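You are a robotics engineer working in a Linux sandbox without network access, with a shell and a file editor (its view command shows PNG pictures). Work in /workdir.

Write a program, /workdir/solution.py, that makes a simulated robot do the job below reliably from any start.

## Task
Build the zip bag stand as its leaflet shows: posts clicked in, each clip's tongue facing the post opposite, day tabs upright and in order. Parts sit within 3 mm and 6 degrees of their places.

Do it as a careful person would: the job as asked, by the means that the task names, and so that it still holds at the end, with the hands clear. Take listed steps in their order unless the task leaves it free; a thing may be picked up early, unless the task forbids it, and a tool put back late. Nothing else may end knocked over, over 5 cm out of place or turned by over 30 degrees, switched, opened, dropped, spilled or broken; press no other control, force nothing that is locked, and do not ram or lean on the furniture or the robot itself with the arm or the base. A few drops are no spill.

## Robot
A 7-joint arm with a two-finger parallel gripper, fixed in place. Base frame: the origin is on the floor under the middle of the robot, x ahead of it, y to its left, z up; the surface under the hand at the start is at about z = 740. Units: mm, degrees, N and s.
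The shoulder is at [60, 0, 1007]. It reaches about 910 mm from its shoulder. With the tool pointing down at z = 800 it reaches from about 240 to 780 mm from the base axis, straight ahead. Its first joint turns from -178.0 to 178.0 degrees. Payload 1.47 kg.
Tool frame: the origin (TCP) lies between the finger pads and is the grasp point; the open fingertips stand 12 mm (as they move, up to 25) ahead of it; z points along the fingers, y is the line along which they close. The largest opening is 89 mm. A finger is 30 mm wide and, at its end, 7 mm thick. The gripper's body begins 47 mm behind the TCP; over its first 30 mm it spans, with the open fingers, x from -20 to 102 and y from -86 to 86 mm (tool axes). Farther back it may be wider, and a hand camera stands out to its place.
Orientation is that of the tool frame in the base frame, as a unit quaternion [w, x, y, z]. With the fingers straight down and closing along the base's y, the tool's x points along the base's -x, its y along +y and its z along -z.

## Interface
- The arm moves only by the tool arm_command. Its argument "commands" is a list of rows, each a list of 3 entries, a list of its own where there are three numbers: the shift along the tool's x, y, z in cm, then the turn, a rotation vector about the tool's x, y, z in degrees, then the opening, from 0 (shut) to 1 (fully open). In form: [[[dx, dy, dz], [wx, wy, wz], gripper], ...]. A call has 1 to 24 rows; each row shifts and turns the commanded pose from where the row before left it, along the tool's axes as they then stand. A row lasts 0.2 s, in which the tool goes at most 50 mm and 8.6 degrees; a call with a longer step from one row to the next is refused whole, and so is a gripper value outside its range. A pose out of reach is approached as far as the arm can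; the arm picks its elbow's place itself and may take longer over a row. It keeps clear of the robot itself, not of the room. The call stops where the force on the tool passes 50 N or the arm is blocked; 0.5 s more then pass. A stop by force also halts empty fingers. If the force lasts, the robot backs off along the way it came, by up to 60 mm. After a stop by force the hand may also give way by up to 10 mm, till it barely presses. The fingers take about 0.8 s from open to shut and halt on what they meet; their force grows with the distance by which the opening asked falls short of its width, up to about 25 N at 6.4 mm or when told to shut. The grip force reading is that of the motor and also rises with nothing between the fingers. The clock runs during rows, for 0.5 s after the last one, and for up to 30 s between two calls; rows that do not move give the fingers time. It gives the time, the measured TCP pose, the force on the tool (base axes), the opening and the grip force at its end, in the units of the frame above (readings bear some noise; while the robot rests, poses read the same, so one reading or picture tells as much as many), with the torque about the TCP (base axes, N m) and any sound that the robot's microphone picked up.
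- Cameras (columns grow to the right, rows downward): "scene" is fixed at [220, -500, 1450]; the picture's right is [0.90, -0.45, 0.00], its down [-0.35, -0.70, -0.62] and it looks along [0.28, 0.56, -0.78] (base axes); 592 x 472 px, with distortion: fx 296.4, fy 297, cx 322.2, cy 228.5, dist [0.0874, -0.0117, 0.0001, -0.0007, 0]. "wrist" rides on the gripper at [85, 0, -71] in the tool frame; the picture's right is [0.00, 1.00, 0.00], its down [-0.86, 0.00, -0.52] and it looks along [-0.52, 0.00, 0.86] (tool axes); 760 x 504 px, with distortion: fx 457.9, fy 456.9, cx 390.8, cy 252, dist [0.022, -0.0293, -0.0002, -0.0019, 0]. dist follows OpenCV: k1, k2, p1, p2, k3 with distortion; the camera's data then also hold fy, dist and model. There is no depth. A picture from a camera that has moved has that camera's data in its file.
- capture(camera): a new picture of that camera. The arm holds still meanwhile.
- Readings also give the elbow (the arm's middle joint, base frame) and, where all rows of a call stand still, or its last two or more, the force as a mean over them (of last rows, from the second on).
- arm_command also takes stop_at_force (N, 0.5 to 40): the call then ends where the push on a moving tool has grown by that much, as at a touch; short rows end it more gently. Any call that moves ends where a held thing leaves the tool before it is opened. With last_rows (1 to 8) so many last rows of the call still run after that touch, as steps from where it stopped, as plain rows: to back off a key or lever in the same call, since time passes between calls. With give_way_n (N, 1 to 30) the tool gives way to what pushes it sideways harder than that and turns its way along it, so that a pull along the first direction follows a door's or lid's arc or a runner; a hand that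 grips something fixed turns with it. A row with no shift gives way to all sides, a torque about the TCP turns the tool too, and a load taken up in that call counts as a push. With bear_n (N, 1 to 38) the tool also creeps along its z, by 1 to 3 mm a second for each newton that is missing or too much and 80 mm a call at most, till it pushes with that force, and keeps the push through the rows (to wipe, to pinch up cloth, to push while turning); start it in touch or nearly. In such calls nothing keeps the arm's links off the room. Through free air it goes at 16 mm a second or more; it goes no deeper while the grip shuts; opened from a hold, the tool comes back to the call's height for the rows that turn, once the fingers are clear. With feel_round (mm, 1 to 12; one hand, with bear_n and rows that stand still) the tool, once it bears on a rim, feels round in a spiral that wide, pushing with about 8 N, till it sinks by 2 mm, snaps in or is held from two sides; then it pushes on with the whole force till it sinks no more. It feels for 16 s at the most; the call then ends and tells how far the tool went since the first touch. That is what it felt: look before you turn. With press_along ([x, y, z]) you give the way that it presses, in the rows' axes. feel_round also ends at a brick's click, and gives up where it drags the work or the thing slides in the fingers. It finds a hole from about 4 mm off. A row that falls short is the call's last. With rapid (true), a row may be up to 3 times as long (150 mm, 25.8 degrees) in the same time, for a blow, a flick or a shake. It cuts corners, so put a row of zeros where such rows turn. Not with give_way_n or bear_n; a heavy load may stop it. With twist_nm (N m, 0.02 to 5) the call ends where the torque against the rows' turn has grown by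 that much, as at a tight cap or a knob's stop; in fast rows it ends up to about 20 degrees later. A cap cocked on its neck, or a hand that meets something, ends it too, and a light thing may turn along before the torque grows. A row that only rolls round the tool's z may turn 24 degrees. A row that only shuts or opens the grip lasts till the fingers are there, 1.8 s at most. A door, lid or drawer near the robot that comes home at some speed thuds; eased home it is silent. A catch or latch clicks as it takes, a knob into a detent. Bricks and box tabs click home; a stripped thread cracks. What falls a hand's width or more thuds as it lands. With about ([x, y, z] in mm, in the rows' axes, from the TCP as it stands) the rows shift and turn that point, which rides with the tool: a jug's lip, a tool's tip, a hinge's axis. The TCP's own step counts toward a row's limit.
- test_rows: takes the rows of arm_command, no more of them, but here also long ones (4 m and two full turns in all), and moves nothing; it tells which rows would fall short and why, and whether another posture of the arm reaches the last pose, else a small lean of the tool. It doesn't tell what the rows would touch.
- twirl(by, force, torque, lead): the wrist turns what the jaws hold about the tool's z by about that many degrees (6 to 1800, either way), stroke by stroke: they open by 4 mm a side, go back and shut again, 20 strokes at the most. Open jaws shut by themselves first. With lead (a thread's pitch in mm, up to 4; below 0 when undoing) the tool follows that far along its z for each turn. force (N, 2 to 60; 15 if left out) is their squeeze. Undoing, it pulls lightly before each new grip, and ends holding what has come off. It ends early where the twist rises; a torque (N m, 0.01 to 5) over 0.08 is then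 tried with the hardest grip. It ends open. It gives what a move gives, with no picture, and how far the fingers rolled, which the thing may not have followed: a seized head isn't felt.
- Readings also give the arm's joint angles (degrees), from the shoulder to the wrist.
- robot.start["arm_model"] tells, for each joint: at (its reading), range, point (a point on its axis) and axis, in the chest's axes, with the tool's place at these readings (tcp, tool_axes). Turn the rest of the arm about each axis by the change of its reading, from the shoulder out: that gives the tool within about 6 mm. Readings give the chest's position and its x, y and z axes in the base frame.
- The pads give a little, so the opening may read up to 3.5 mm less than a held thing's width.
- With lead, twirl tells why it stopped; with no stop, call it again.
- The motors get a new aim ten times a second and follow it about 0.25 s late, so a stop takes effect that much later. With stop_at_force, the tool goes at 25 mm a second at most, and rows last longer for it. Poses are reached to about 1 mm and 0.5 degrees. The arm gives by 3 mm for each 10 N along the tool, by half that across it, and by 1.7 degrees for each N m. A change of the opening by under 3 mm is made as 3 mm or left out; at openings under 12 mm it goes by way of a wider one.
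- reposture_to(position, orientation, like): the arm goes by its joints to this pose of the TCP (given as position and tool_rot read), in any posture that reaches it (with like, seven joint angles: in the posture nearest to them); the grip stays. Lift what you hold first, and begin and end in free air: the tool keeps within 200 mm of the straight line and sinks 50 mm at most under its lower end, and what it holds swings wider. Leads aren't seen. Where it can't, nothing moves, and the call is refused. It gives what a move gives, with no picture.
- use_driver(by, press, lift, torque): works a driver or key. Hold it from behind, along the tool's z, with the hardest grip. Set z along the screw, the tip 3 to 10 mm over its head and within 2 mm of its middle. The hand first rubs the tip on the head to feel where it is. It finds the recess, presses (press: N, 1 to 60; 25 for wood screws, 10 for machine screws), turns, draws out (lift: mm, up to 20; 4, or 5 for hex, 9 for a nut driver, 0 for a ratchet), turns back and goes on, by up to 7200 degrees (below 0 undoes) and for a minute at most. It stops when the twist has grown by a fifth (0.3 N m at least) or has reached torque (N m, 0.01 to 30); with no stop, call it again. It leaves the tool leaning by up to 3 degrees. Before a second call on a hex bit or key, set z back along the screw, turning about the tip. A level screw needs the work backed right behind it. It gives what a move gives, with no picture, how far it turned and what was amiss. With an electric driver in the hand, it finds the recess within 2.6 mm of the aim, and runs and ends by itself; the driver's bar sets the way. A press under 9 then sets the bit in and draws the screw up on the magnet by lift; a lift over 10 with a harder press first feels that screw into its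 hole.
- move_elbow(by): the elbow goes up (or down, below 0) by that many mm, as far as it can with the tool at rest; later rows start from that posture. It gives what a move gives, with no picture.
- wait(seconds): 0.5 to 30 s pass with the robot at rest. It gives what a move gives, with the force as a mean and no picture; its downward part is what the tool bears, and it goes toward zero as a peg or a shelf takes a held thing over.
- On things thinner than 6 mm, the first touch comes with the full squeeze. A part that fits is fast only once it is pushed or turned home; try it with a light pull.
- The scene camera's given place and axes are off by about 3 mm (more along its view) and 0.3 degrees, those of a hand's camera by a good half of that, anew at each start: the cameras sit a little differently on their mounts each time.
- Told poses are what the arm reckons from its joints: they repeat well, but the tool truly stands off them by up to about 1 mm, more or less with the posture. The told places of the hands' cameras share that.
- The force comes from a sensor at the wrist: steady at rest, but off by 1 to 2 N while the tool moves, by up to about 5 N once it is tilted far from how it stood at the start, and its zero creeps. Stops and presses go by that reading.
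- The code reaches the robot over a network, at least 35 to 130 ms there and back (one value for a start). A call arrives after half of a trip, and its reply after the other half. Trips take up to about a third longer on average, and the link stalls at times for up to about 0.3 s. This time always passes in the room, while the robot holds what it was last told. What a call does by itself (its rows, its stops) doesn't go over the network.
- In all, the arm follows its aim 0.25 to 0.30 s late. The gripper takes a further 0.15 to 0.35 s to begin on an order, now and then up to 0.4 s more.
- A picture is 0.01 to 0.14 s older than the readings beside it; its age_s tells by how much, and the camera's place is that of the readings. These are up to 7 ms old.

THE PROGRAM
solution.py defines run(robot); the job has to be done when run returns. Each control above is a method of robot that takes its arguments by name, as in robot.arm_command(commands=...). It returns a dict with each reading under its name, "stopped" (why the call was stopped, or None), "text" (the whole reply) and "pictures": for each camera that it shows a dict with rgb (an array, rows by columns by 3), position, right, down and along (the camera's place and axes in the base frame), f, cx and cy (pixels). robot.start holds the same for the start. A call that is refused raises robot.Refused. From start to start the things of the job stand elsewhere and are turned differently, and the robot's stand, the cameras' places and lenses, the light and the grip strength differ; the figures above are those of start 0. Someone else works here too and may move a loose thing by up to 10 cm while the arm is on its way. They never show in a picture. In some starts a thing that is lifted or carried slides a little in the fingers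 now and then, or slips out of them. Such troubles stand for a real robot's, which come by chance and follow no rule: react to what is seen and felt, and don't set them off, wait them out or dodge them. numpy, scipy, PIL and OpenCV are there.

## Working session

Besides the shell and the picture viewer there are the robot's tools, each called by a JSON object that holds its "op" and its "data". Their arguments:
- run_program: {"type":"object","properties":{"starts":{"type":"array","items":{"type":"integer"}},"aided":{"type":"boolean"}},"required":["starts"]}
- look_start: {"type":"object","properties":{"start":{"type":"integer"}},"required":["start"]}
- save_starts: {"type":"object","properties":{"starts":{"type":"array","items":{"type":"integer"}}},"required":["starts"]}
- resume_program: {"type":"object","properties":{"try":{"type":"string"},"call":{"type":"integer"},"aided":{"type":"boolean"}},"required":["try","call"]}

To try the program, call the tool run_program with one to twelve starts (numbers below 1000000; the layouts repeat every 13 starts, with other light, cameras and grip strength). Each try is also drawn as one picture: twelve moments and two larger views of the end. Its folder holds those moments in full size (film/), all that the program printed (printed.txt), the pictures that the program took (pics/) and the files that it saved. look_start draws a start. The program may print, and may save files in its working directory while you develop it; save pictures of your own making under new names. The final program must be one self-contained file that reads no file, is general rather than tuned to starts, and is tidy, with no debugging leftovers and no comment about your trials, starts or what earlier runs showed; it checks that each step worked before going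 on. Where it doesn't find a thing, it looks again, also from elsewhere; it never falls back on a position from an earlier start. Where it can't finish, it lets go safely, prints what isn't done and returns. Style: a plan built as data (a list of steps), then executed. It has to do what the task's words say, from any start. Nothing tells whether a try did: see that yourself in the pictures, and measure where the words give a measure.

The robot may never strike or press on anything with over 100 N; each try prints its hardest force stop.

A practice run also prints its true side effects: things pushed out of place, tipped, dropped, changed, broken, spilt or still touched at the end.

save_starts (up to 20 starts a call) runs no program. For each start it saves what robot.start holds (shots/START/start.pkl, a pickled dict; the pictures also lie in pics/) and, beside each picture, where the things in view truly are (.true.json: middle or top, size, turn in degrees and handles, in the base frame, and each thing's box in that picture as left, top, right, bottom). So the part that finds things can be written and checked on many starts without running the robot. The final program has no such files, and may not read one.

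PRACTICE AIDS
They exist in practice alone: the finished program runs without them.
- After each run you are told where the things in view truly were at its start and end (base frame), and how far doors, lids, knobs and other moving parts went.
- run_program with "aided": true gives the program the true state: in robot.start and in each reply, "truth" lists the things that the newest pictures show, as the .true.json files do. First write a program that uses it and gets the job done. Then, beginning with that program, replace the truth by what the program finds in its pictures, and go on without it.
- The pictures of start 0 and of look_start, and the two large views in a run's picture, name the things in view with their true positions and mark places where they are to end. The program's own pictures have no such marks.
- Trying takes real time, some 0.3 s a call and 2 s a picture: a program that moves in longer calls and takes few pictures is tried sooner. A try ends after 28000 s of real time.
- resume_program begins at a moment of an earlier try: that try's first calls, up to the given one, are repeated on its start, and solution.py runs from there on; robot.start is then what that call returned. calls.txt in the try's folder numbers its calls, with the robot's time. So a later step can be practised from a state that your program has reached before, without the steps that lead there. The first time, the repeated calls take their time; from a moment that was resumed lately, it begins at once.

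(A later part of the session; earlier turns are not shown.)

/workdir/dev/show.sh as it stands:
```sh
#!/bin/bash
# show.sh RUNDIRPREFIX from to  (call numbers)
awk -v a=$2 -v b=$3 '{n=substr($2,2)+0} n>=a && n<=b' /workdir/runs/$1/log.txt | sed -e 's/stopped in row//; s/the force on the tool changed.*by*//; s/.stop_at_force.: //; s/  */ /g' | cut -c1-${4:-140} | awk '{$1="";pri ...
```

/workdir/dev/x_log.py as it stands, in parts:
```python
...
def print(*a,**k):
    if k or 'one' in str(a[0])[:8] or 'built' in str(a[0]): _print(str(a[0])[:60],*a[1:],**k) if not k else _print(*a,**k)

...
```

```bash
cd /workdir; dev/show.sh 022_start78 660 772 170 | grep -v "True sup" | head -90
```

```text
 c660 glide -> short [-0. 0.1 0.2] F[0.4 0.5 0.4] w58.9 {4}
 c661 glide -> short [ 0.4 0.1 -0.5] F[0.3 0.6 0.2] w58.9 {4}
 c662 grip -> 0.0: 44.8 F[0.3 0.6 0.2]
 c662 lift
 c663 glide -> short [-0.4 0.5 -0.5] F[0.2 0.2 0.1] w44.8 {10}
 c664 measure_grip -> pic 154 sup 0.88 d[-1.98, -0.14, 1.91] r[0.0, -0.0, -0.0]
 c664 seat
 c664 line_up
 c667 glide -> short [ 0.3 -0.3 -0.2] F[0.3 0.5 0.4] w44.8 {5}
 c668 glide -> short [ 0.6 -0.2 -51.1] F[0.4 0.3 0.4] w31.7 {4} STOP 6: the held thing left the tool; th
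 c668 !! line_up SETBACK the TUE tab slipped out
 c668 recover
 c670 glide -> short [ 1.1 -0.3 -0.3] F[0.4 0.6 0. ] w0.0 {12}
 c670 rescan [[352.0, -315.0], [682.0, 15.0]]
 c671 glide -> short [ 0.9 0.3 -0.7] F[0.2 0.3 0.3] w0.0 {8}
 c704 find_stray -> pic 169 at [ 534. -149. 786.] 12 views suspect | TUE tab [ 531.9 -149.4 777.9] t31 y-90 truth [536.0, -150.0, 785.0] t34 y-90.0 lacking []
 c704 rescan -> {}
 c704 do ======== TUE tab cpu 250 rss 344
 c704 nudge TUE tab [ 532. -149. 778.] limit 12.3
 c704 plan_nudge None
 c704 nudge TUE tab [ 532. -149. 778.] limit 12.3
 c704 plan_nudge None
 c704 choose -> direct at [ 532. -149. 778.] cost 12.3 tilt 14/45 open 59/45
 c704 pick
 c705 grip -> 59.0: 58.9 F[0.4 0.5 0.2]
 c707 glide -> short [ 0.3 -0.7 1. ] F[0.3 0.2 0.1] w58.9 {5}
 c708 recognise -> pic 170 TUE tab sup 0.62 d[0.12, -0.03, 0.01] r[0.0, 0.0, 0.1]
 c710 glide -> short [-0.5 -0.8 -1.2] F[0.3 0.4 0.3] w58.9 {4}
 c711 glide -> short [-0.6 -1.1 -2.5] F[0.4 0.7 2.4] w58.9 {4}
 c712 grip -> 0.0: 44.8 F[0. 0.6 2.9]
 c712 lift
 c713 glide -> short [ 0.9 -0.3 60.7] F[-1.5 0.7 0.7] w44.8 {10} STOP 5:
 c714 measure_grip -> pic 171 sup 0.95 d[-6.22, -0.12, -3.34] r[0.0, 0.0, -0.0]
 c714 seat
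 c714 line_up
 c715 glide -> short [-1.6 0.6 0.6] F[0.6 0.4 0.3] w44.8 {8} thud, thud
 c717 glide -> short [ 0. -0.5 -0.4] F[0.6 0.4 0.2] w44.8 {5}
 c718 glide -> short [-0. -0.9 -0.4] F[0.6 0.5 0.3] w44.8 {4}
 c719 measure_grip -> pic 172 sup 0.93 d[0.09, -0.0, 0.11] r[-0.0, 0.0, 0.0]
 c720 glide -> short [-0.4 0.4 -0.8] F[0.5 0.2 0.6] w44.8 {4}
 c721 glide -> short [ -1.9 0.6 -10. ] F[2.6 1. 1.6] w44.8 {5} STOP 8:
 c722 feel_round -> d[1.37, 0.3, -11.04] r[0.0, -0.3, -0.1] F[0.1 0.8 2.2] 1: it sank and bears again, or is held from two sides; the commanded pose is now the meas
 c724 glide -> short [-0. 0.2 -2.8] F[0.5 0.4 0.7] w44.8 {1.5} STOP 4:
 c725 release
 c726 grip -> 55.0: 54.7 F[0.2 0.5 0.3]
 c727 glide -> short [-0.4 0.2 0.1] F[0.4 0.5 0.3] w54.7 {8}
 c729 glide -> short [-0.9 0.2 -0.7] F[0.7 0.5 0.1] w54.7 {8}
 c729 do ======== WED tab cpu 298 rss 344
 c729 choose -> direct at [696. 96. 769.] cost 3.0 tilt 31/30 open 59/45
 c729 pick
 c730 glide -> short [-1.1 0.5 -0.3] F[0.3 0.6 0.2] w54.7 {8}
 c731 grip -> 59.0: 58.9 F[0.3 0.6 0.4]
 c735 recognise -> pic 174 WED tab sup 0.79 d[0.14, 1.05, -0.0] r[0.0, -0.0, 0.4]
 c737 glide -> short [-1.3 -0.2 -0.5] F[0.5 0.3 0.2] w58.9 {4}
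 c738 glide -> short [-1.5 -0.2 -1.2] F[0.4 0.5 0.6] w58.9 {4}
 c739 grip -> 0.0: 44.8 F[0.2 0.6 0.4]
 c739 lift
 c740 glide -> short [-1.4 0.5 -0.8] F[0.4 0.5 0.2] w44.8 {10}
 c741 measure_grip -> pic 175 sup 0.91 d[-0.2, -0.15, 1.1] r[-0.0, -0.0, 0.0]
 c741 seat
 c741 line_up
 c744 glide -> short [0.5 0.1 0. ] F[0.3 0.6 0.2] w44.8 {5}
 c745 glide -> short [ 0.2 0. -0.8] F[0.3 0.3 0. ] w44.8 {4}
 c746 measure_grip -> pic 176 sup 0.81 d[0.51, -0.05, -0.4] r[-0.0, 0.0, -0.0]
 c746 locate_base -> sup 0.57 d[2.14, 0.31, 0.46] r[-0.0, 0.0, -0.0]
 c747 glide -> short [-0.2 0.1 0. ] F[0.4 0.3 0. ] w44.8 {4}
 c748 glide -> short [-0.8 -0.3 -0.6] F[2.4 0.7 0.4] w44.8 {5}
 c749 glide -> short [-0.7 0.2 -3.2] F[1.3 0.7 1.1] w44.8 {1.5} STOP 6:
 c750 release
 c751 grip -> 55.0: 54.7 F[0.1 0.5 0.5]
 c752 glide -> short [ 0.2 0.5 -0.3] F[0.4 0.2 0.3] w54.7 {8}
 c754 glide -> short [0.2 0. 0.7] F[0.5 0.4 0.3] w54.7 {8}
 c754 inspect
 c755 glide -> short [-0.3 0.3 -0.2] F[0.3 0.6 0.2] w54.7 {8}
 c756 grip -> 0.0: 0.0 F[0.5 0.7 0.1]
 c769 locate_base -> sup 0.57 d[-0.71, -0.12, 0.6] r[0.0, -0.0, -0.0]
 c769 sighted -> front rail False sup 0.00 d[0.0, 0.0, 0.0] r[0.0, 0.0, 0.0]
 c769 sighted -> front left clip False sup 0.00 d[0.0, 0.0, 0.0] r[0.0, 0.0, 0.0]
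 c769 sighted -> front middle clip False sup 0.00 d[0.0, 0.0, 0.0] r[0.0, 0.0, 0.0]
 c769 sighted -> front right clip False sup 0.00 d[0.0, 0.0, 0.0] r[0.0, 0.0, 0.0]
 c769 sighted -> TUE tab False sup 0.73 d[-2.09, 0.13, -0.21] r[0.3, -7.6, 0.1]
 c769 !! inspect SETBACK not in its seat: front rail, front left clip, front middle clip, front right clip, TUE tab
 c769 recover
 c771 glide -> short [ 0. -0.2 -0.3] F[0. 0.6 0.1] w0.0 {12}
 c771 rescan [[397.0, -430.0], [727.0, -100.0]]
```

```bash
cd /workdir; cat > dev/tabs.py <<'E'
import sys,glob,json,re
for run in sorted(glob.glob(f'/workdir/runs/{sys.argv[1]}*'),key=lambda r:int(r.split('start')[1])):
    C=[json.loads(l) for l in open(run+'/caps.jsonl')]
    print(run.split('/')[-1])
    for col in ('yellow','red','blue'):
        out=[];last=None
        for c in C:
            for x in c['truth'] or []:
                if x['name'].startswith(col+' day') and x['centre'][0]<560 and abs(x['centre'][2]-781)<3:
                    k=(x['tilt'],x['centre'][0])
                    if k!=last: out.append(f"{c['pic']}:t{x['tilt']}/x{x['centre'][0]:.0f}")
                    last=k; e=c['pic']
        print('  ',col,' '.join(out),'..',e if out else '')
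E
python3 dev/tabs.py 022; for r in 79 82 89; do echo == $r; awk '/======== MON tab/{p=1} p' runs/022_start$r/log.txt | grep -E "======|measure_grip|: 1.5}|sighted.*tab|grip -> 55|feel_round|5}" | sed -e 's/stopped in row//; s/the force on the tool changed.*//; s/.stop_at_force.: //; s/  */ /g' | cut -d' ' -f3- | cut -c1-120 | grep -v "w58\|w54" | head -42; done
```

```text
022_start78
   yellow 152:t0/x525 171:t0/x528 265:t0/x527 .. 388
   red 173:t7/x525 248:t8/x525 265:t8/x524 382:t0/x526 .. 388
   blue 177:t0/x526 .. 388
022_start79
   yellow 171:t0/x524 .. 212
   red 175:t8/x527 205:t0/x525 .. 212
   blue 179:t0/x525 .. 212
022_start82
   yellow 115:t6/x526 119:t7/x526 123:t8/x527 133:t0/x524 .. 143
   red 119:t8/x527 137:t0/x525 .. 143
   blue 123:t0/x525 .. 143
022_start83
   yellow  .. 
   red  .. 
   blue  .. 
022_start84
   yellow 143:t0/x525 .. 157
   red 147:t0/x525 151:t0/x526 .. 157
   blue 151:t0/x526 .. 157
022_start87
   yellow 132:t0/x525 .. 146
   red 136:t0/x526 .. 146
   blue 140:t0/x525 .. 146
022_start89
   yellow 182:t0/x523 .. 208
   red 186:t0/x524 .. 208
   blue 190:t8/x528 201:t0/x525 .. 208
== 79
do ======== MON tab cpu 338 rss 747
measure_grip -> pic 169 sup 0.72 d[-1.92, 0.17, 4.34] r[-0.0, -0.0, 0.0]
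glide -> short [0.5 0.3 0.2] F[-0.4 1.6 -1.1] w44.8 {5} 
measure_grip -> pic 170 sup 0.84 d[0.37, 0.14, -0.49] r[-0.0, -0.0, 0.0]
glide -> short [-2. -0.3 -1.5] F[ 2.7 2. -1.7] w44.8 {5} 
glide -> short [-2.1 0.2 -4.2] F[ 1.1 1.7 -1.8] w44.8 {1.5} STOP 5: 
grip -> 55.0: 54.7 F[-0.3 1.4 -1.2]
sighted -> MON tab True sup 0.91 d[-0.3, -0.9, 0.1] r[0.1, 0.4, 0.1]
do ======== TUE tab cpu 340 rss 747
measure_grip -> pic 173 sup 0.87 d[-1.69, 0.51, 1.68] r[0.0, -0.0, -0.0]
glide -> short [ 0.3 -0. -0. ] F[-0.4 1.4 -1. ] w44.8 {5} 
measure_grip -> pic 174 sup 0.86 d[0.37, -0.05, -0.52] r[0.0, -0.0, -0.0]
glide -> short [ 0.1 -0.5 0.1] F[ 0.4 1.5 -1.3] w44.8 {5} 
glide -> short [-0. -1.1 -1.8] F[ 0.5 1.5 -0.9] w44.8 {1.5} STOP 7: 
grip -> 55.0: 54.7 F[-0.2 1.4 -1.1]
sighted -> TUE tab True sup 0.82 d[2.5, 0.69, 0.37] r[0.1, 0.8, 0.1]
do ======== WED tab cpu 341 rss 747
measure_grip -> pic 177 sup 0.84 d[-0.92, 0.03, 0.71] r[0.0, -0.0, -0.0]
glide -> short [ 0.4 -0.3 -0.2] F[-0.1 1.7 -1.2] w44.8 {5} 
measure_grip -> pic 178 sup 0.84 d[-0.45, 0.18, 0.45] r[0.0, -0.0, -0.0]
glide -> short [-0.4 -0.5 0.8] F[-0.5 1.7 -1.3] w44.8 {5} 
glide -> short [-0.3 -0.6 -2. ] F[-0.3 1.8 -0.8] w44.8 {1.5} STOP 6: 
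grip -> 55.0: 54.7 F[-0.3 1.7 -1. ]
sighted -> WED tab True sup 0.88 d[0.01, 0.46, -0.26] r[-0.2, 0.5, -0.1]
sighted -> MON tab True sup 0.91 d[-0.4, -0.49, -0.05] r[0.3, -0.0, 0.2]
sighted -> TUE tab False sup 0.00 d[0.0, 0.0, 0.0] r[0.0, 0.0, 0.0]
sighted -> WED tab True sup 0.87 d[-0.18, 0.5, 0.19] r[0.2, -0.2, -0.1]
do ======== TUE tab cpu 371 rss 747
glide -> short [-0.1 0.1 -0.7] F[-0.2 1.6 -1.1] w59.2 {5} 
measure_grip -> pic 203 sup 0.84 d[-0.31, 0.47, -0.12] r[0.0, 0.0, -0.0]
glide -> short [-0.1 0.3 -0.3] F[ 0. 1.6 -1.3] w44.8 {5} 
measure_grip -> pic 204 sup 0.84 d[-0.72, 0.05, 1.13] r[0.0, 0.0, -0.0]
glide -> short [-1.8 -0. -9.6] F[ 1.2 2.1 -0.3] w44.8 {5} STOP 9: 
feel_round -> d[0.29, 1.22, -10.31] r[-0.3, -0.6, -0.6] F[ 0.8 1.6 -0.3] 1: it sank and bears again, or is held from two
glide -> short [-0.4 -1. -3.2] F[-0.3 1.5 -1.3] w44.8 {1.5} STOP 2: 
grip -> 55.0: 54.7 F[-0.3 1.7 -1.7]
sighted -> TUE tab True sup 0.76 d[2.46, 0.37, 1.89] r[-0.1, 0.4, 0.0]
sighted -> MON tab True sup 0.90 d[-0.42, -0.64, 0.29] r[0.1, -0.0, 0.2]
sighted -> TUE tab True sup 0.87 d[0.55, 0.38, 0.2] r[-0.1, -0.2, -0.1]
sighted -> WED tab True sup 0.89 d[-0.28, 0.79, 0.52] r[0.3, 0.1, 0.0]
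== 82
do ======== MON tab cpu 188 rss 342
measure_grip -> pic 113 sup 0.78 d[-1.1, 0.14, 3.18] r[0.0, -0.0, -0.0]
glide -> short [ 1.2 -0.1 0.2] F[-0.8 0.3 -0.9] w44.7 {5} 
measure_grip -> pic 114 sup 0.80 d[0.11, -0.0, -0.09] r[0.0, -0.0, -0.0]
glide -> short [-1.4 -1.1 -7.6] F[-1.2 0.4 -0.5] w44.7 {5} STOP 9: 
feel_round -> d[4.5, -0.1, -10.8] r[-0.2, 0.7, 1.2] F[-7.3 -4.6 9. ] None None | time_s: 1075.6
glide -> short [-0.5 -0.7 -1.1] F[-1.9 -1.9 0.9] w44.7 {1.5} STOP 3: 
grip -> 55.0: 54.9 F[-0.9 0.6 -1. ]
sighted -> MON tab True sup 0.86 d[2.06, 0.98, 0.51] r[-0.3, 1.0, 0.2]
do ======== TUE tab cpu 189 rss 342
measure_grip -> pic 117 sup 0.94 d[-1.27, 0.11, 1.36] r[0.0, -0.0, -0.0]
glide -> short [ 0.5 -0.7 0.4] F[-1. 0.1 -1. ] w44.7 {5} 
measure_grip -> pic 118 sup 0.84 d[-0.01, 0.07, 0.03] r[0.0, 0.0, -0.0]
glide -> short [-1.4 -0.3 -1. ] F[ 2.2 -0.1 -1.3] w44.7 {5} 
glide -> short [-1.6 -0.4 -2. ] F[ 1.1 -0.1 -1.2] w44.7 {1.5} STOP 8: 
grip -> 55.0: 54.9 F[-0.9 0.3 -1. ]
sighted -> TUE tab True sup 0.91 d[2.22, 0.43, 0.38] r[-0.1, 1.0, 0.1]
do ======== WED tab cpu 191 rss 342
measure_grip -> pic 121 sup 0.87 d[-0.55, -0.09, 1.0] r[0.0, 0.0, -0.0]
glide -> short [-0.1 -0.2 -0.1] F[-0.6 0.5 -1.2] w44.7 {5} 
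measure_grip -> pic 122 sup 0.85 d[-0.07, -0.02, 0.24] r[0.0, -0.0, 0.0]
glide -> short [-1.9 -1.3 -8. ] F[ 0.8 0.2 -0.6] w44.7 {5} STOP 9: 
feel_round -> d[0.6, -0.7, -10.61] r[0.4, -0.8, 0.5] F[-1.2 0.5 0.8] 1: it sank and bears again, or is held from two sid
glide -> short [-0.3 0.1 -1.2] F[-1. 0.7 -0.9] w44.7 {1.5} STOP 4: 
grip -> 55.0: 54.9 F[-0.7 0.2 -1. ]
sighted -> WED tab True sup 0.81 d[0.42, -0.48, -0.24] r[-0.1, 0.4, -0.0]
sighted -> MON tab False sup 0.81 d[1.75, 0.25, 0.21] r[0.1, 7.9, 0.1]
sighted -> TUE tab False sup 0.76 d[1.91, 0.51, -0.21] r[0.1, 7.8, 0.1]
sighted -> WED tab True sup 0.94 d[0.01, -0.55, 0.09] r[0.6, -0.3, 0.7]
do ======== MON tab cpu 197 rss 342
glide -> short [-0.3 -0.3 0.3] F[-0.8 -0.1 -0.9] w59.5 {5} 
measure_grip -> pic 131 sup 0.83 d[-1.33, 0.06, 1.49] r[0.0, 0.0, -0.0]
glide -> short [ 0.6 0.2 -0.6] F[-1.1 0.1 -1. ] w44.7 {5} 
measure_grip -> pic 132 sup 0.83 d[0.05, 0.14, 0.07] r[0.0, -0.0, -0.0]
glide -> short [-0.6 -1.1 -0.8] F[ 2.2 0.1 -0.4] w44.7 {5} 
glide -> short [-0.8 -1.2 -1.7] F[1.9 0.1 0.1] w44.7 {1.5} 
grip -> 55.0: 54.9 F[-0.6 0.3 -1.1]
sighted -> MON tab True sup 0.86 d[-0.66, -0.52, 0.0] r[-0.0, 0.0, 0.0]
do ======== TUE tab cpu 198 rss 342
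measure_grip -> pic 135 sup 0.85 d[-1.44, 0.15, 0.73] r[0.0, 0.0, -0.0]
glide -> short [ 0.2 0.1 -0.2] F[-0.9 0.1 -1.2] w44.7 {5} 
measure_grip -> pic 136 sup 0.77 d[-0.61, 0.01, 1.05] r[-0.0, -0.0, 0.0]
== 89
do ======== MON tab cpu 351 rss 464
glide -> short [ 0.1 -0. 0.6] F[ 1. -0.6 -0.5] w59.2 {5} 
measure_grip -> pic 180 sup 0.88 d[-1.94, -0.1, 3.0] r[-0.0, -0.0, 0.0]
glide -> short [ 0.1 0.3 -0.4] F[ 1.1 -0.8 -0.4] w44.8 {5} 
measure_grip -> pic 181 sup 0.86 d[0.12, -0.08, -0.28] r[-0.0, -0.0, 0.0]
glide -> short [-0.6 0. -0.9] F[ 3.4 -0.5 -0.3] w44.8 {5} 
glide -> short [-0.6 -0.4 -2.1] F[ 1.9 -0.5 0.6] w44.8 {1.5} STOP 8: 
grip -> 55.0: 54.8 F[ 1. -0.5 -0.4]
sighted -> MON tab True sup 0.88 d[-0.24, -0.33, 0.11] r[0.1, 0.4, 0.0]
do ======== TUE tab cpu 353 rss 464
measure_grip -> pic 184 sup 0.88 d[0.57, -0.18, 0.1] r[0.0, -0.0, -0.0]
glide -> short [ 0.4 -0.1 0.5] F[ 1.1 -0.7 -0.6] w44.8 {5} 
measure_grip -> pic 185 sup 0.89 d[0.51, -0.02, -0.51] r[-0.0, 0.0, -0.0]
glide -> short [ 0.1 0.3 -0.8] F[ 0.9 -0.3 -0.3] w44.8 {5} 
glide -> short [-0.1 0.2 -2.7] F[ 1. -0.8 0.1] w44.8 {1.5} STOP 7: 
grip -> 55.0: 54.8 F[ 0.9 -0.9 -0.3]
sighted -> TUE tab True sup 0.88 d[-0.2, -0.7, -0.16] r[-0.1, 0.2, 0.2]
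do ======== WED tab cpu 354 rss 464
measure_grip -> pic 188 sup 0.87 d[-0.23, -0.09, 1.91] r[0.0, 0.0, -0.0]
glide -> short [ 0.3 -0.1 -0.2] F[ 0.8 -0.7 -0.6] w44.8 {5} 
measure_grip -> pic 189 sup 0.89 d[0.25, 0.04, 0.32] r[0.0, -0.0, -0.0]
glide -> short [-1.1 -0.7 -0.1] F[ 3.7 -1.2 -0.1] w44.8 {5} 
glide -> short [-1. -0.4 -2.1] F[ 3.5 -0.1 0. ] w44.8 {1.5} STOP 8: 
grip -> 55.0: 54.8 F[ 1.1 -0.6 -0.4]
sighted -> WED tab True sup 0.84 d[2.1, 0.0, 0.75] r[0.1, 1.0, 0.1]
sighted -> MON tab True sup 0.94 d[-0.39, -0.36, -0.32] r[0.0, -0.1, -0.1]
sighted -> TUE tab True sup 0.92 d[-0.48, -0.26, -0.22] r[0.0, -0.4, 0.1]
sighted -> WED tab False sup 0.77 d[1.99, 0.17, -0.19] r[-0.1, 7.4, -0.0]
do ======== WED tab cpu 360 rss 464
measure_grip -> pic 199 sup 0.88 d[-0.5, -0.19, 0.19] r[0.0, -0.0, -0.0]
glide -> short [-0.1 -0. -0. ] F[ 1.1 -0.7 -0.5] w44.8 {5} 
measure_grip -> pic 200 sup 0.87 d[-0.41, 0.12, 0.67] r[0.0, -0.0, -0.0]
glide -> short [ 0.2 -0.5 -0.3] F[ 2.6 -1. -0.1] w44.8 {5} 
glide -> short [-0. -0.7 -2.3] F[ 1.5 -0.7 -0.6] w44.8 {1.5} STOP 5: 
grip -> 55.0: 54.8 F[ 1.1 -0.8 -0.7]
sighted -> WED tab True sup 0.79 d[-0.62, -0.29, -0.03] r[0.1, 0.1, -0.3]
sighted -> MON tab True sup 0.96 d[-0.37, -0.5, -0.12] r[0.0, -0.2, -0.0]
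sighted -> TUE tab True sup 0.90 d[-0.38, -0.35, -0.24] r[0.0, -0.5, 0.1]
sighted -> WED tab True sup 0.88 d[-0.61, -0.06, -0.11] r[-0.0, -0.3, 0.0]
```

```bash
cd /workdir; dev/show.sh 022_start89 176 280 150 | grep -v "{4}\|{8}\|{12}" | head -70; cat dev/pics.py
```

```text
 c178 recognise -> pic 55 post sup 0.82 d[0.21, 0.32, 0.06] r[-0.1, -0.0, -0.2]
 c178 choose -> direct at [380. 60. 749.] cost 3.1 tilt 62/30 open 36/22
 c178 pick
 c179 grip -> 36.0: 36.4 F[0.2 0.2 0. ]
 c181 recognise -> pic 56 post sup 0.81 d[-0.16, 0.54, -0.01] r[-0.0, 0.0, -0.0]
 c185 grip -> 0.0: 22.0 F[ 0.6 -0.1 -0.8]
 c185 lift
 c186 glide -> short [ 0.3 -0.4 1.2] F[ 0.4 -0.1 -1.4] w22.0 {10}
 c187 measure_grip -> pic 57 sup 0.88 d[0.35, -0.19, 0.02] r[0.1, -0.5, -0.1]
 c187 seat
 c187 line_up
 c190 !! measure_grip SETBACK the post cannot be made out in the fingers
 c190 recover
 c192 do ======== front left post cpu 136 rss 333
 c192 seat
 c192 line_up
 c196 !! measure_grip SETBACK the post cannot be made out in the fingers
 c196 recover
 c198 lay_down
 c204 glide -> short [-0.3 0.7 -2.8] F[ 0.4 -0.1 -0.3] w22.0 {2} STOP 9:
 c204 release
 c205 grip -> 32.0: 32.0 F[ 0.4 -0.2 -1.1]
 c208 recognise -> pic 60 post sup 0.79 d[0.28, -1.32, -0.16] r[-0.0, -0.0, 0.2]
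 c208 rescan [[215.0, -105.0], [545.0, 225.0]]
 c209 grip -> 0.0: 0.0 F[ 0.6 0. -1.4]
 c251 find_stray -> pic 77 at [380. 59. 748.] 12 views doubted post | post [380. 58.9 748.9] t92 y-180 truth [599.0, 205.0, 752.0] t93 y-92.0 la
 c251 rescan -> {}
 c251 do ======== front left post cpu 200 rss 333
 c251 choose -> direct at [380. 59. 749.] cost 3.6 tilt 62/30 open 36/22
 c251 pick
 c252 grip -> 36.0: 36.0 F[0.2 0.2 0.4]
 c255 recognise -> pic 78 post sup 0.78 d[0.01, -0.34, -0.04] r[-0.0, -0.0, -0.1]
 c259 grip -> 0.0: 22.0 F[ 0.7 0. -1.2]
 c259 lift
 c260 glide -> short [0.1 2. 0.1] F[ 0.8 -0.2 -1.6] w22.0 {10}
 c261 measure_grip -> pic 79 sup 0.82 d[0.18, -0.12, 1.65] r[0.1, -0.9, -0.1]
 c261 seat
 c261 line_up
 c264 measure_grip -> pic 80 sup 0.12 d[-12.73, 0.13, -10.76] r[0.0, -5.2, -0.0]
 c264 locate_base -> sup 0.76 d[-0.04, -0.39, -0.03] r[-0.0, 0.0, 0.1]
 c264 !! line_up SETBACK the part or the base has shifted
 c264 recover
 c266 do ======== front left post cpu 201 rss 333
 c266 seat
 c266 line_up
 c269 measure_grip -> pic 81 sup 0.14 d[-8.92, 0.01, 1.24] r[-0.0, -23.8, 0.0]
 c269 locate_base -> sup 0.74 d[-0.15, 0.05, -0.11] r[-0.0, -0.0, 0.0]
 c269 !! line_up SETBACK the part or the base has shifted
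 c269 recover
 c271 lay_down
 c275 glide -> short [ 0. 0.1 -6.4] F[0.6 0.2 0.7] w22.0 {2} STOP 4:
 c275 release
 c276 grip -> 32.0: 32.0 F[ 0.4 -0.1 0.3]
 c279 recognise -> pic 82 post sup 0.00 d[0.0, 0.0, 0.0] r[0.0, 0.0, 0.0]
 c279 !! lay_down SETBACK the post is not seen where it was laid
 c279 recover
from lib import *
run=glob.glob(f'/workdir/runs/{sys.argv[1]}*')[0]
F=sorted(glob.glob(run+'/pics/*_wrist.png'),key=lambda f:int(os.path.basename(f).split('_')[0]))
ims=[]
for n in map(int,sys.argv[2:]):
    im=cv2.imread(F[n]); cv2.putText(im,str(n),(5,25),0,0.9,(0,0,255),2); ims.append(im)
c=2 if len(ims)<=4 else 3
ims+= [ims[0]*0]*(-len(ims)%c)
im=np.vstack([np.hstack(ims[k:k+c]) for k in range(0,len(ims),c)])
if c==3: im=cv2.resize(im,None,fx=0.68,fy=0.68,interpolation=cv2.INTER_AREA)
cv2.imwrite('/workdir/tmp/a.png',im)
```

```bash
cd /workdir/dev; python3 pics.py 022_start89 57 58 80 81
```

```text
(no output)
```

View /workdir/tmp/a.png

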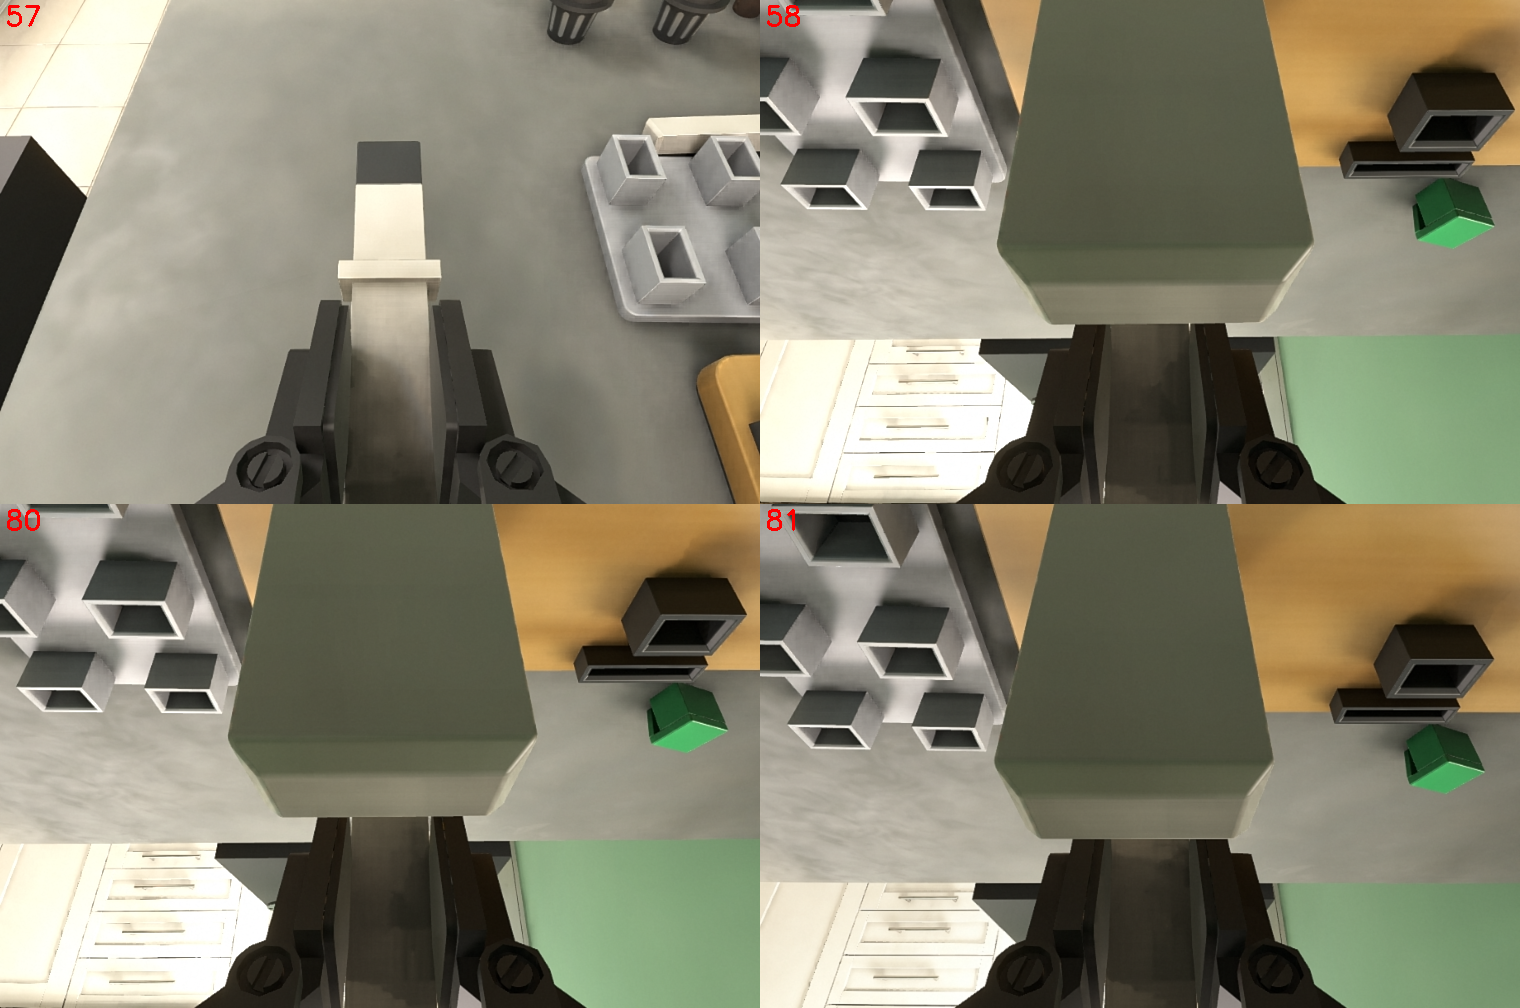

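```bash
cd /workdir; dev/show.sh 022_start83 604 631 230 | grep -E "refused|FAILED" ; grep -n "reposture" runs/022_start83/calls.txt | sed -n '/ 60[6-9]\| 61[0-9]\| 62[0-9]\| 630/p' | cut -c1-260 | head -20; sed -n '606,632p' runs/022_start83/calls.txt | cut -c1-220; grep -h -A1 " lift$" runs/02*/log.txt | grep STOP | sed 's/  */ /g' | cut -c1-150
```

```text
 c611 refused reposture_to [78. -6. 80. 30. 55. 99. 8.] it found no way there; nothing moved
 c612 refused reposture_to [ 85. -13. 51. 38. 59. 87. 20.] it found no way there; nothing moved
 c613 refused reposture_to [ 88. -16. 36. 42. 62. 81. 27.] it found no way there; nothing moved
 c614 refused reposture_to [ 90. -18. 29. 44. 63. 78. 30.] it found no way there; nothing moved
 c616 reach -> FAILED d[-12.0, -10.41, -9.1] r[1.1, -2.0, 2.6]time_s: 1278.2
336:336 607.1 s reposture_to
606 1272.2 s reposture_to
607 1274.9 s reposture_to
608 1277.4 s arm_command
609 1278.2 s arm_command
610 1280.6 s reposture_to
611 1282.1 s reposture_to
612 1284.2 s reposture_to
613 1289.4 s arm_command
614 1293.0 s arm_command
615 1294.1 s arm_command
616 1295.2 s arm_command
617 1300.6 s arm_command
618 1304.7 s arm_command
619 1305.9 s arm_command
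620 1309.9 s arm_command
621 1341.6 s reposture_to
622 1344.1 s reposture_to
623 1345.4 s reposture_to
624 1347.2 s arm_command
625 1349.4 s arm_command
626 1380.7 s reposture_to
627 1381.8 s arm_command
628 1383.0 s arm_command
629 1414.5 s reposture_to
630 1415.6 s arm_command
631 1416.4 s arm_command
632 1447.6 s reposture_to
```

```bash
cd /workdir; grep -h "'stop_at_force': 10} STOP" runs/0[12]*/log.txt | grep -v "left the tool" | sed 's/  */ /g' | cut -c1-130; grep -l "'stop_at_force': 10} STOP" runs/0[12]*/log.txt | wc -l; grep -h -o "STOP .*\|reposture_to .*" runs/0[12]*/log.txt | sed 's/[0-9.]\+/N/g' | cut -c1-70 | sort | uniq -c | sort -rn | head -20; sed -n 36,45p src/50_arm.py
```

```text
1395.2 c713 glide -> short [ 0.9 -0.3 60.7] F[-1.5 0.7 0.7] w44.8 {'stop_at_force': 10} STOP stopped in row 5: the force on the to
6
    393 STOP stopped in row N: the force on the tool changed by 
    137 STOP stopped in row N: the force on the tool changed b snap
     90 STOP stopped in row N: the force on the tool changed b 
      8 reposture_to None the force on the tool passed its limit at N N (the r
      6 reposture_to [-N -N  N N N  N -N] it found no way there; nothing moved
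      6 reposture_to [ N  -N -N N N -N  N] it found no way there; nothing move
      6 reposture_to [ N   N -N N N  N  N] it found no way there; nothing move
      5 reposture_to None the held thing left the tool; the commanded pose is 
      4 reposture_to [-N -N  N N  N  N N] it found no way there; nothing moved
      4 reposture_to [-N   N   N N N  N  N] it found no way there; nothing mov
      4 reposture_to [ -N -N   N N  N  N N] it found no way there; nothing mov
      4 reposture_to [ -N    N   N  N -N  -N  -N] it found no way there; nothi
      4 STOP stopped in row N: the held thing left the tool; th 
      4 STOP stopped in row N: the force on the tool changed by snap
      3 reposture_to [-N -N  N N  N  N -N] it found no way there; nothing move
      3 reposture_to [-N   N  N N  N  N N] it found no way there; nothing move
      3 reposture_to [-N   N   N  N -N  -N  -N] it found no way there; nothing
      3 reposture_to [ N -N  N  N  N  N  N] it found no way there; nothing mov
      3 reposture_to [ -N    N   -N  N  -N  -N -N] it found no way there; noth
      3 STOP stopped in row N: the held thing left the tool; t 
    LINK_SHARES, LINK_RADII = np.linspace(0, 1, 6)[:, None], np.array([58.0, 58, 58, 64, 64, 64])

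    def __init__(self, start):
        model = start["arm_model"]
        chest = frame(start["chest position"], np.array(start["chest axes"]).T)
        self.zero, self.tool = np.array(model["at"]), told_pose(start)
        self.points, self.axes = placed(chest, np.array(model["point"])), unit(turned(chest, np.array(model["axis"])))
        self.shoulder, self.elbow, self.wrist = self.points[[1, 3, 5]]
        self.low, self.high = np.array(model["range"], float).T + [[4], [-4]]
        self.low[3], self.high[3], self.low[5], self.high[5] = 30, 166, -45, 135
```

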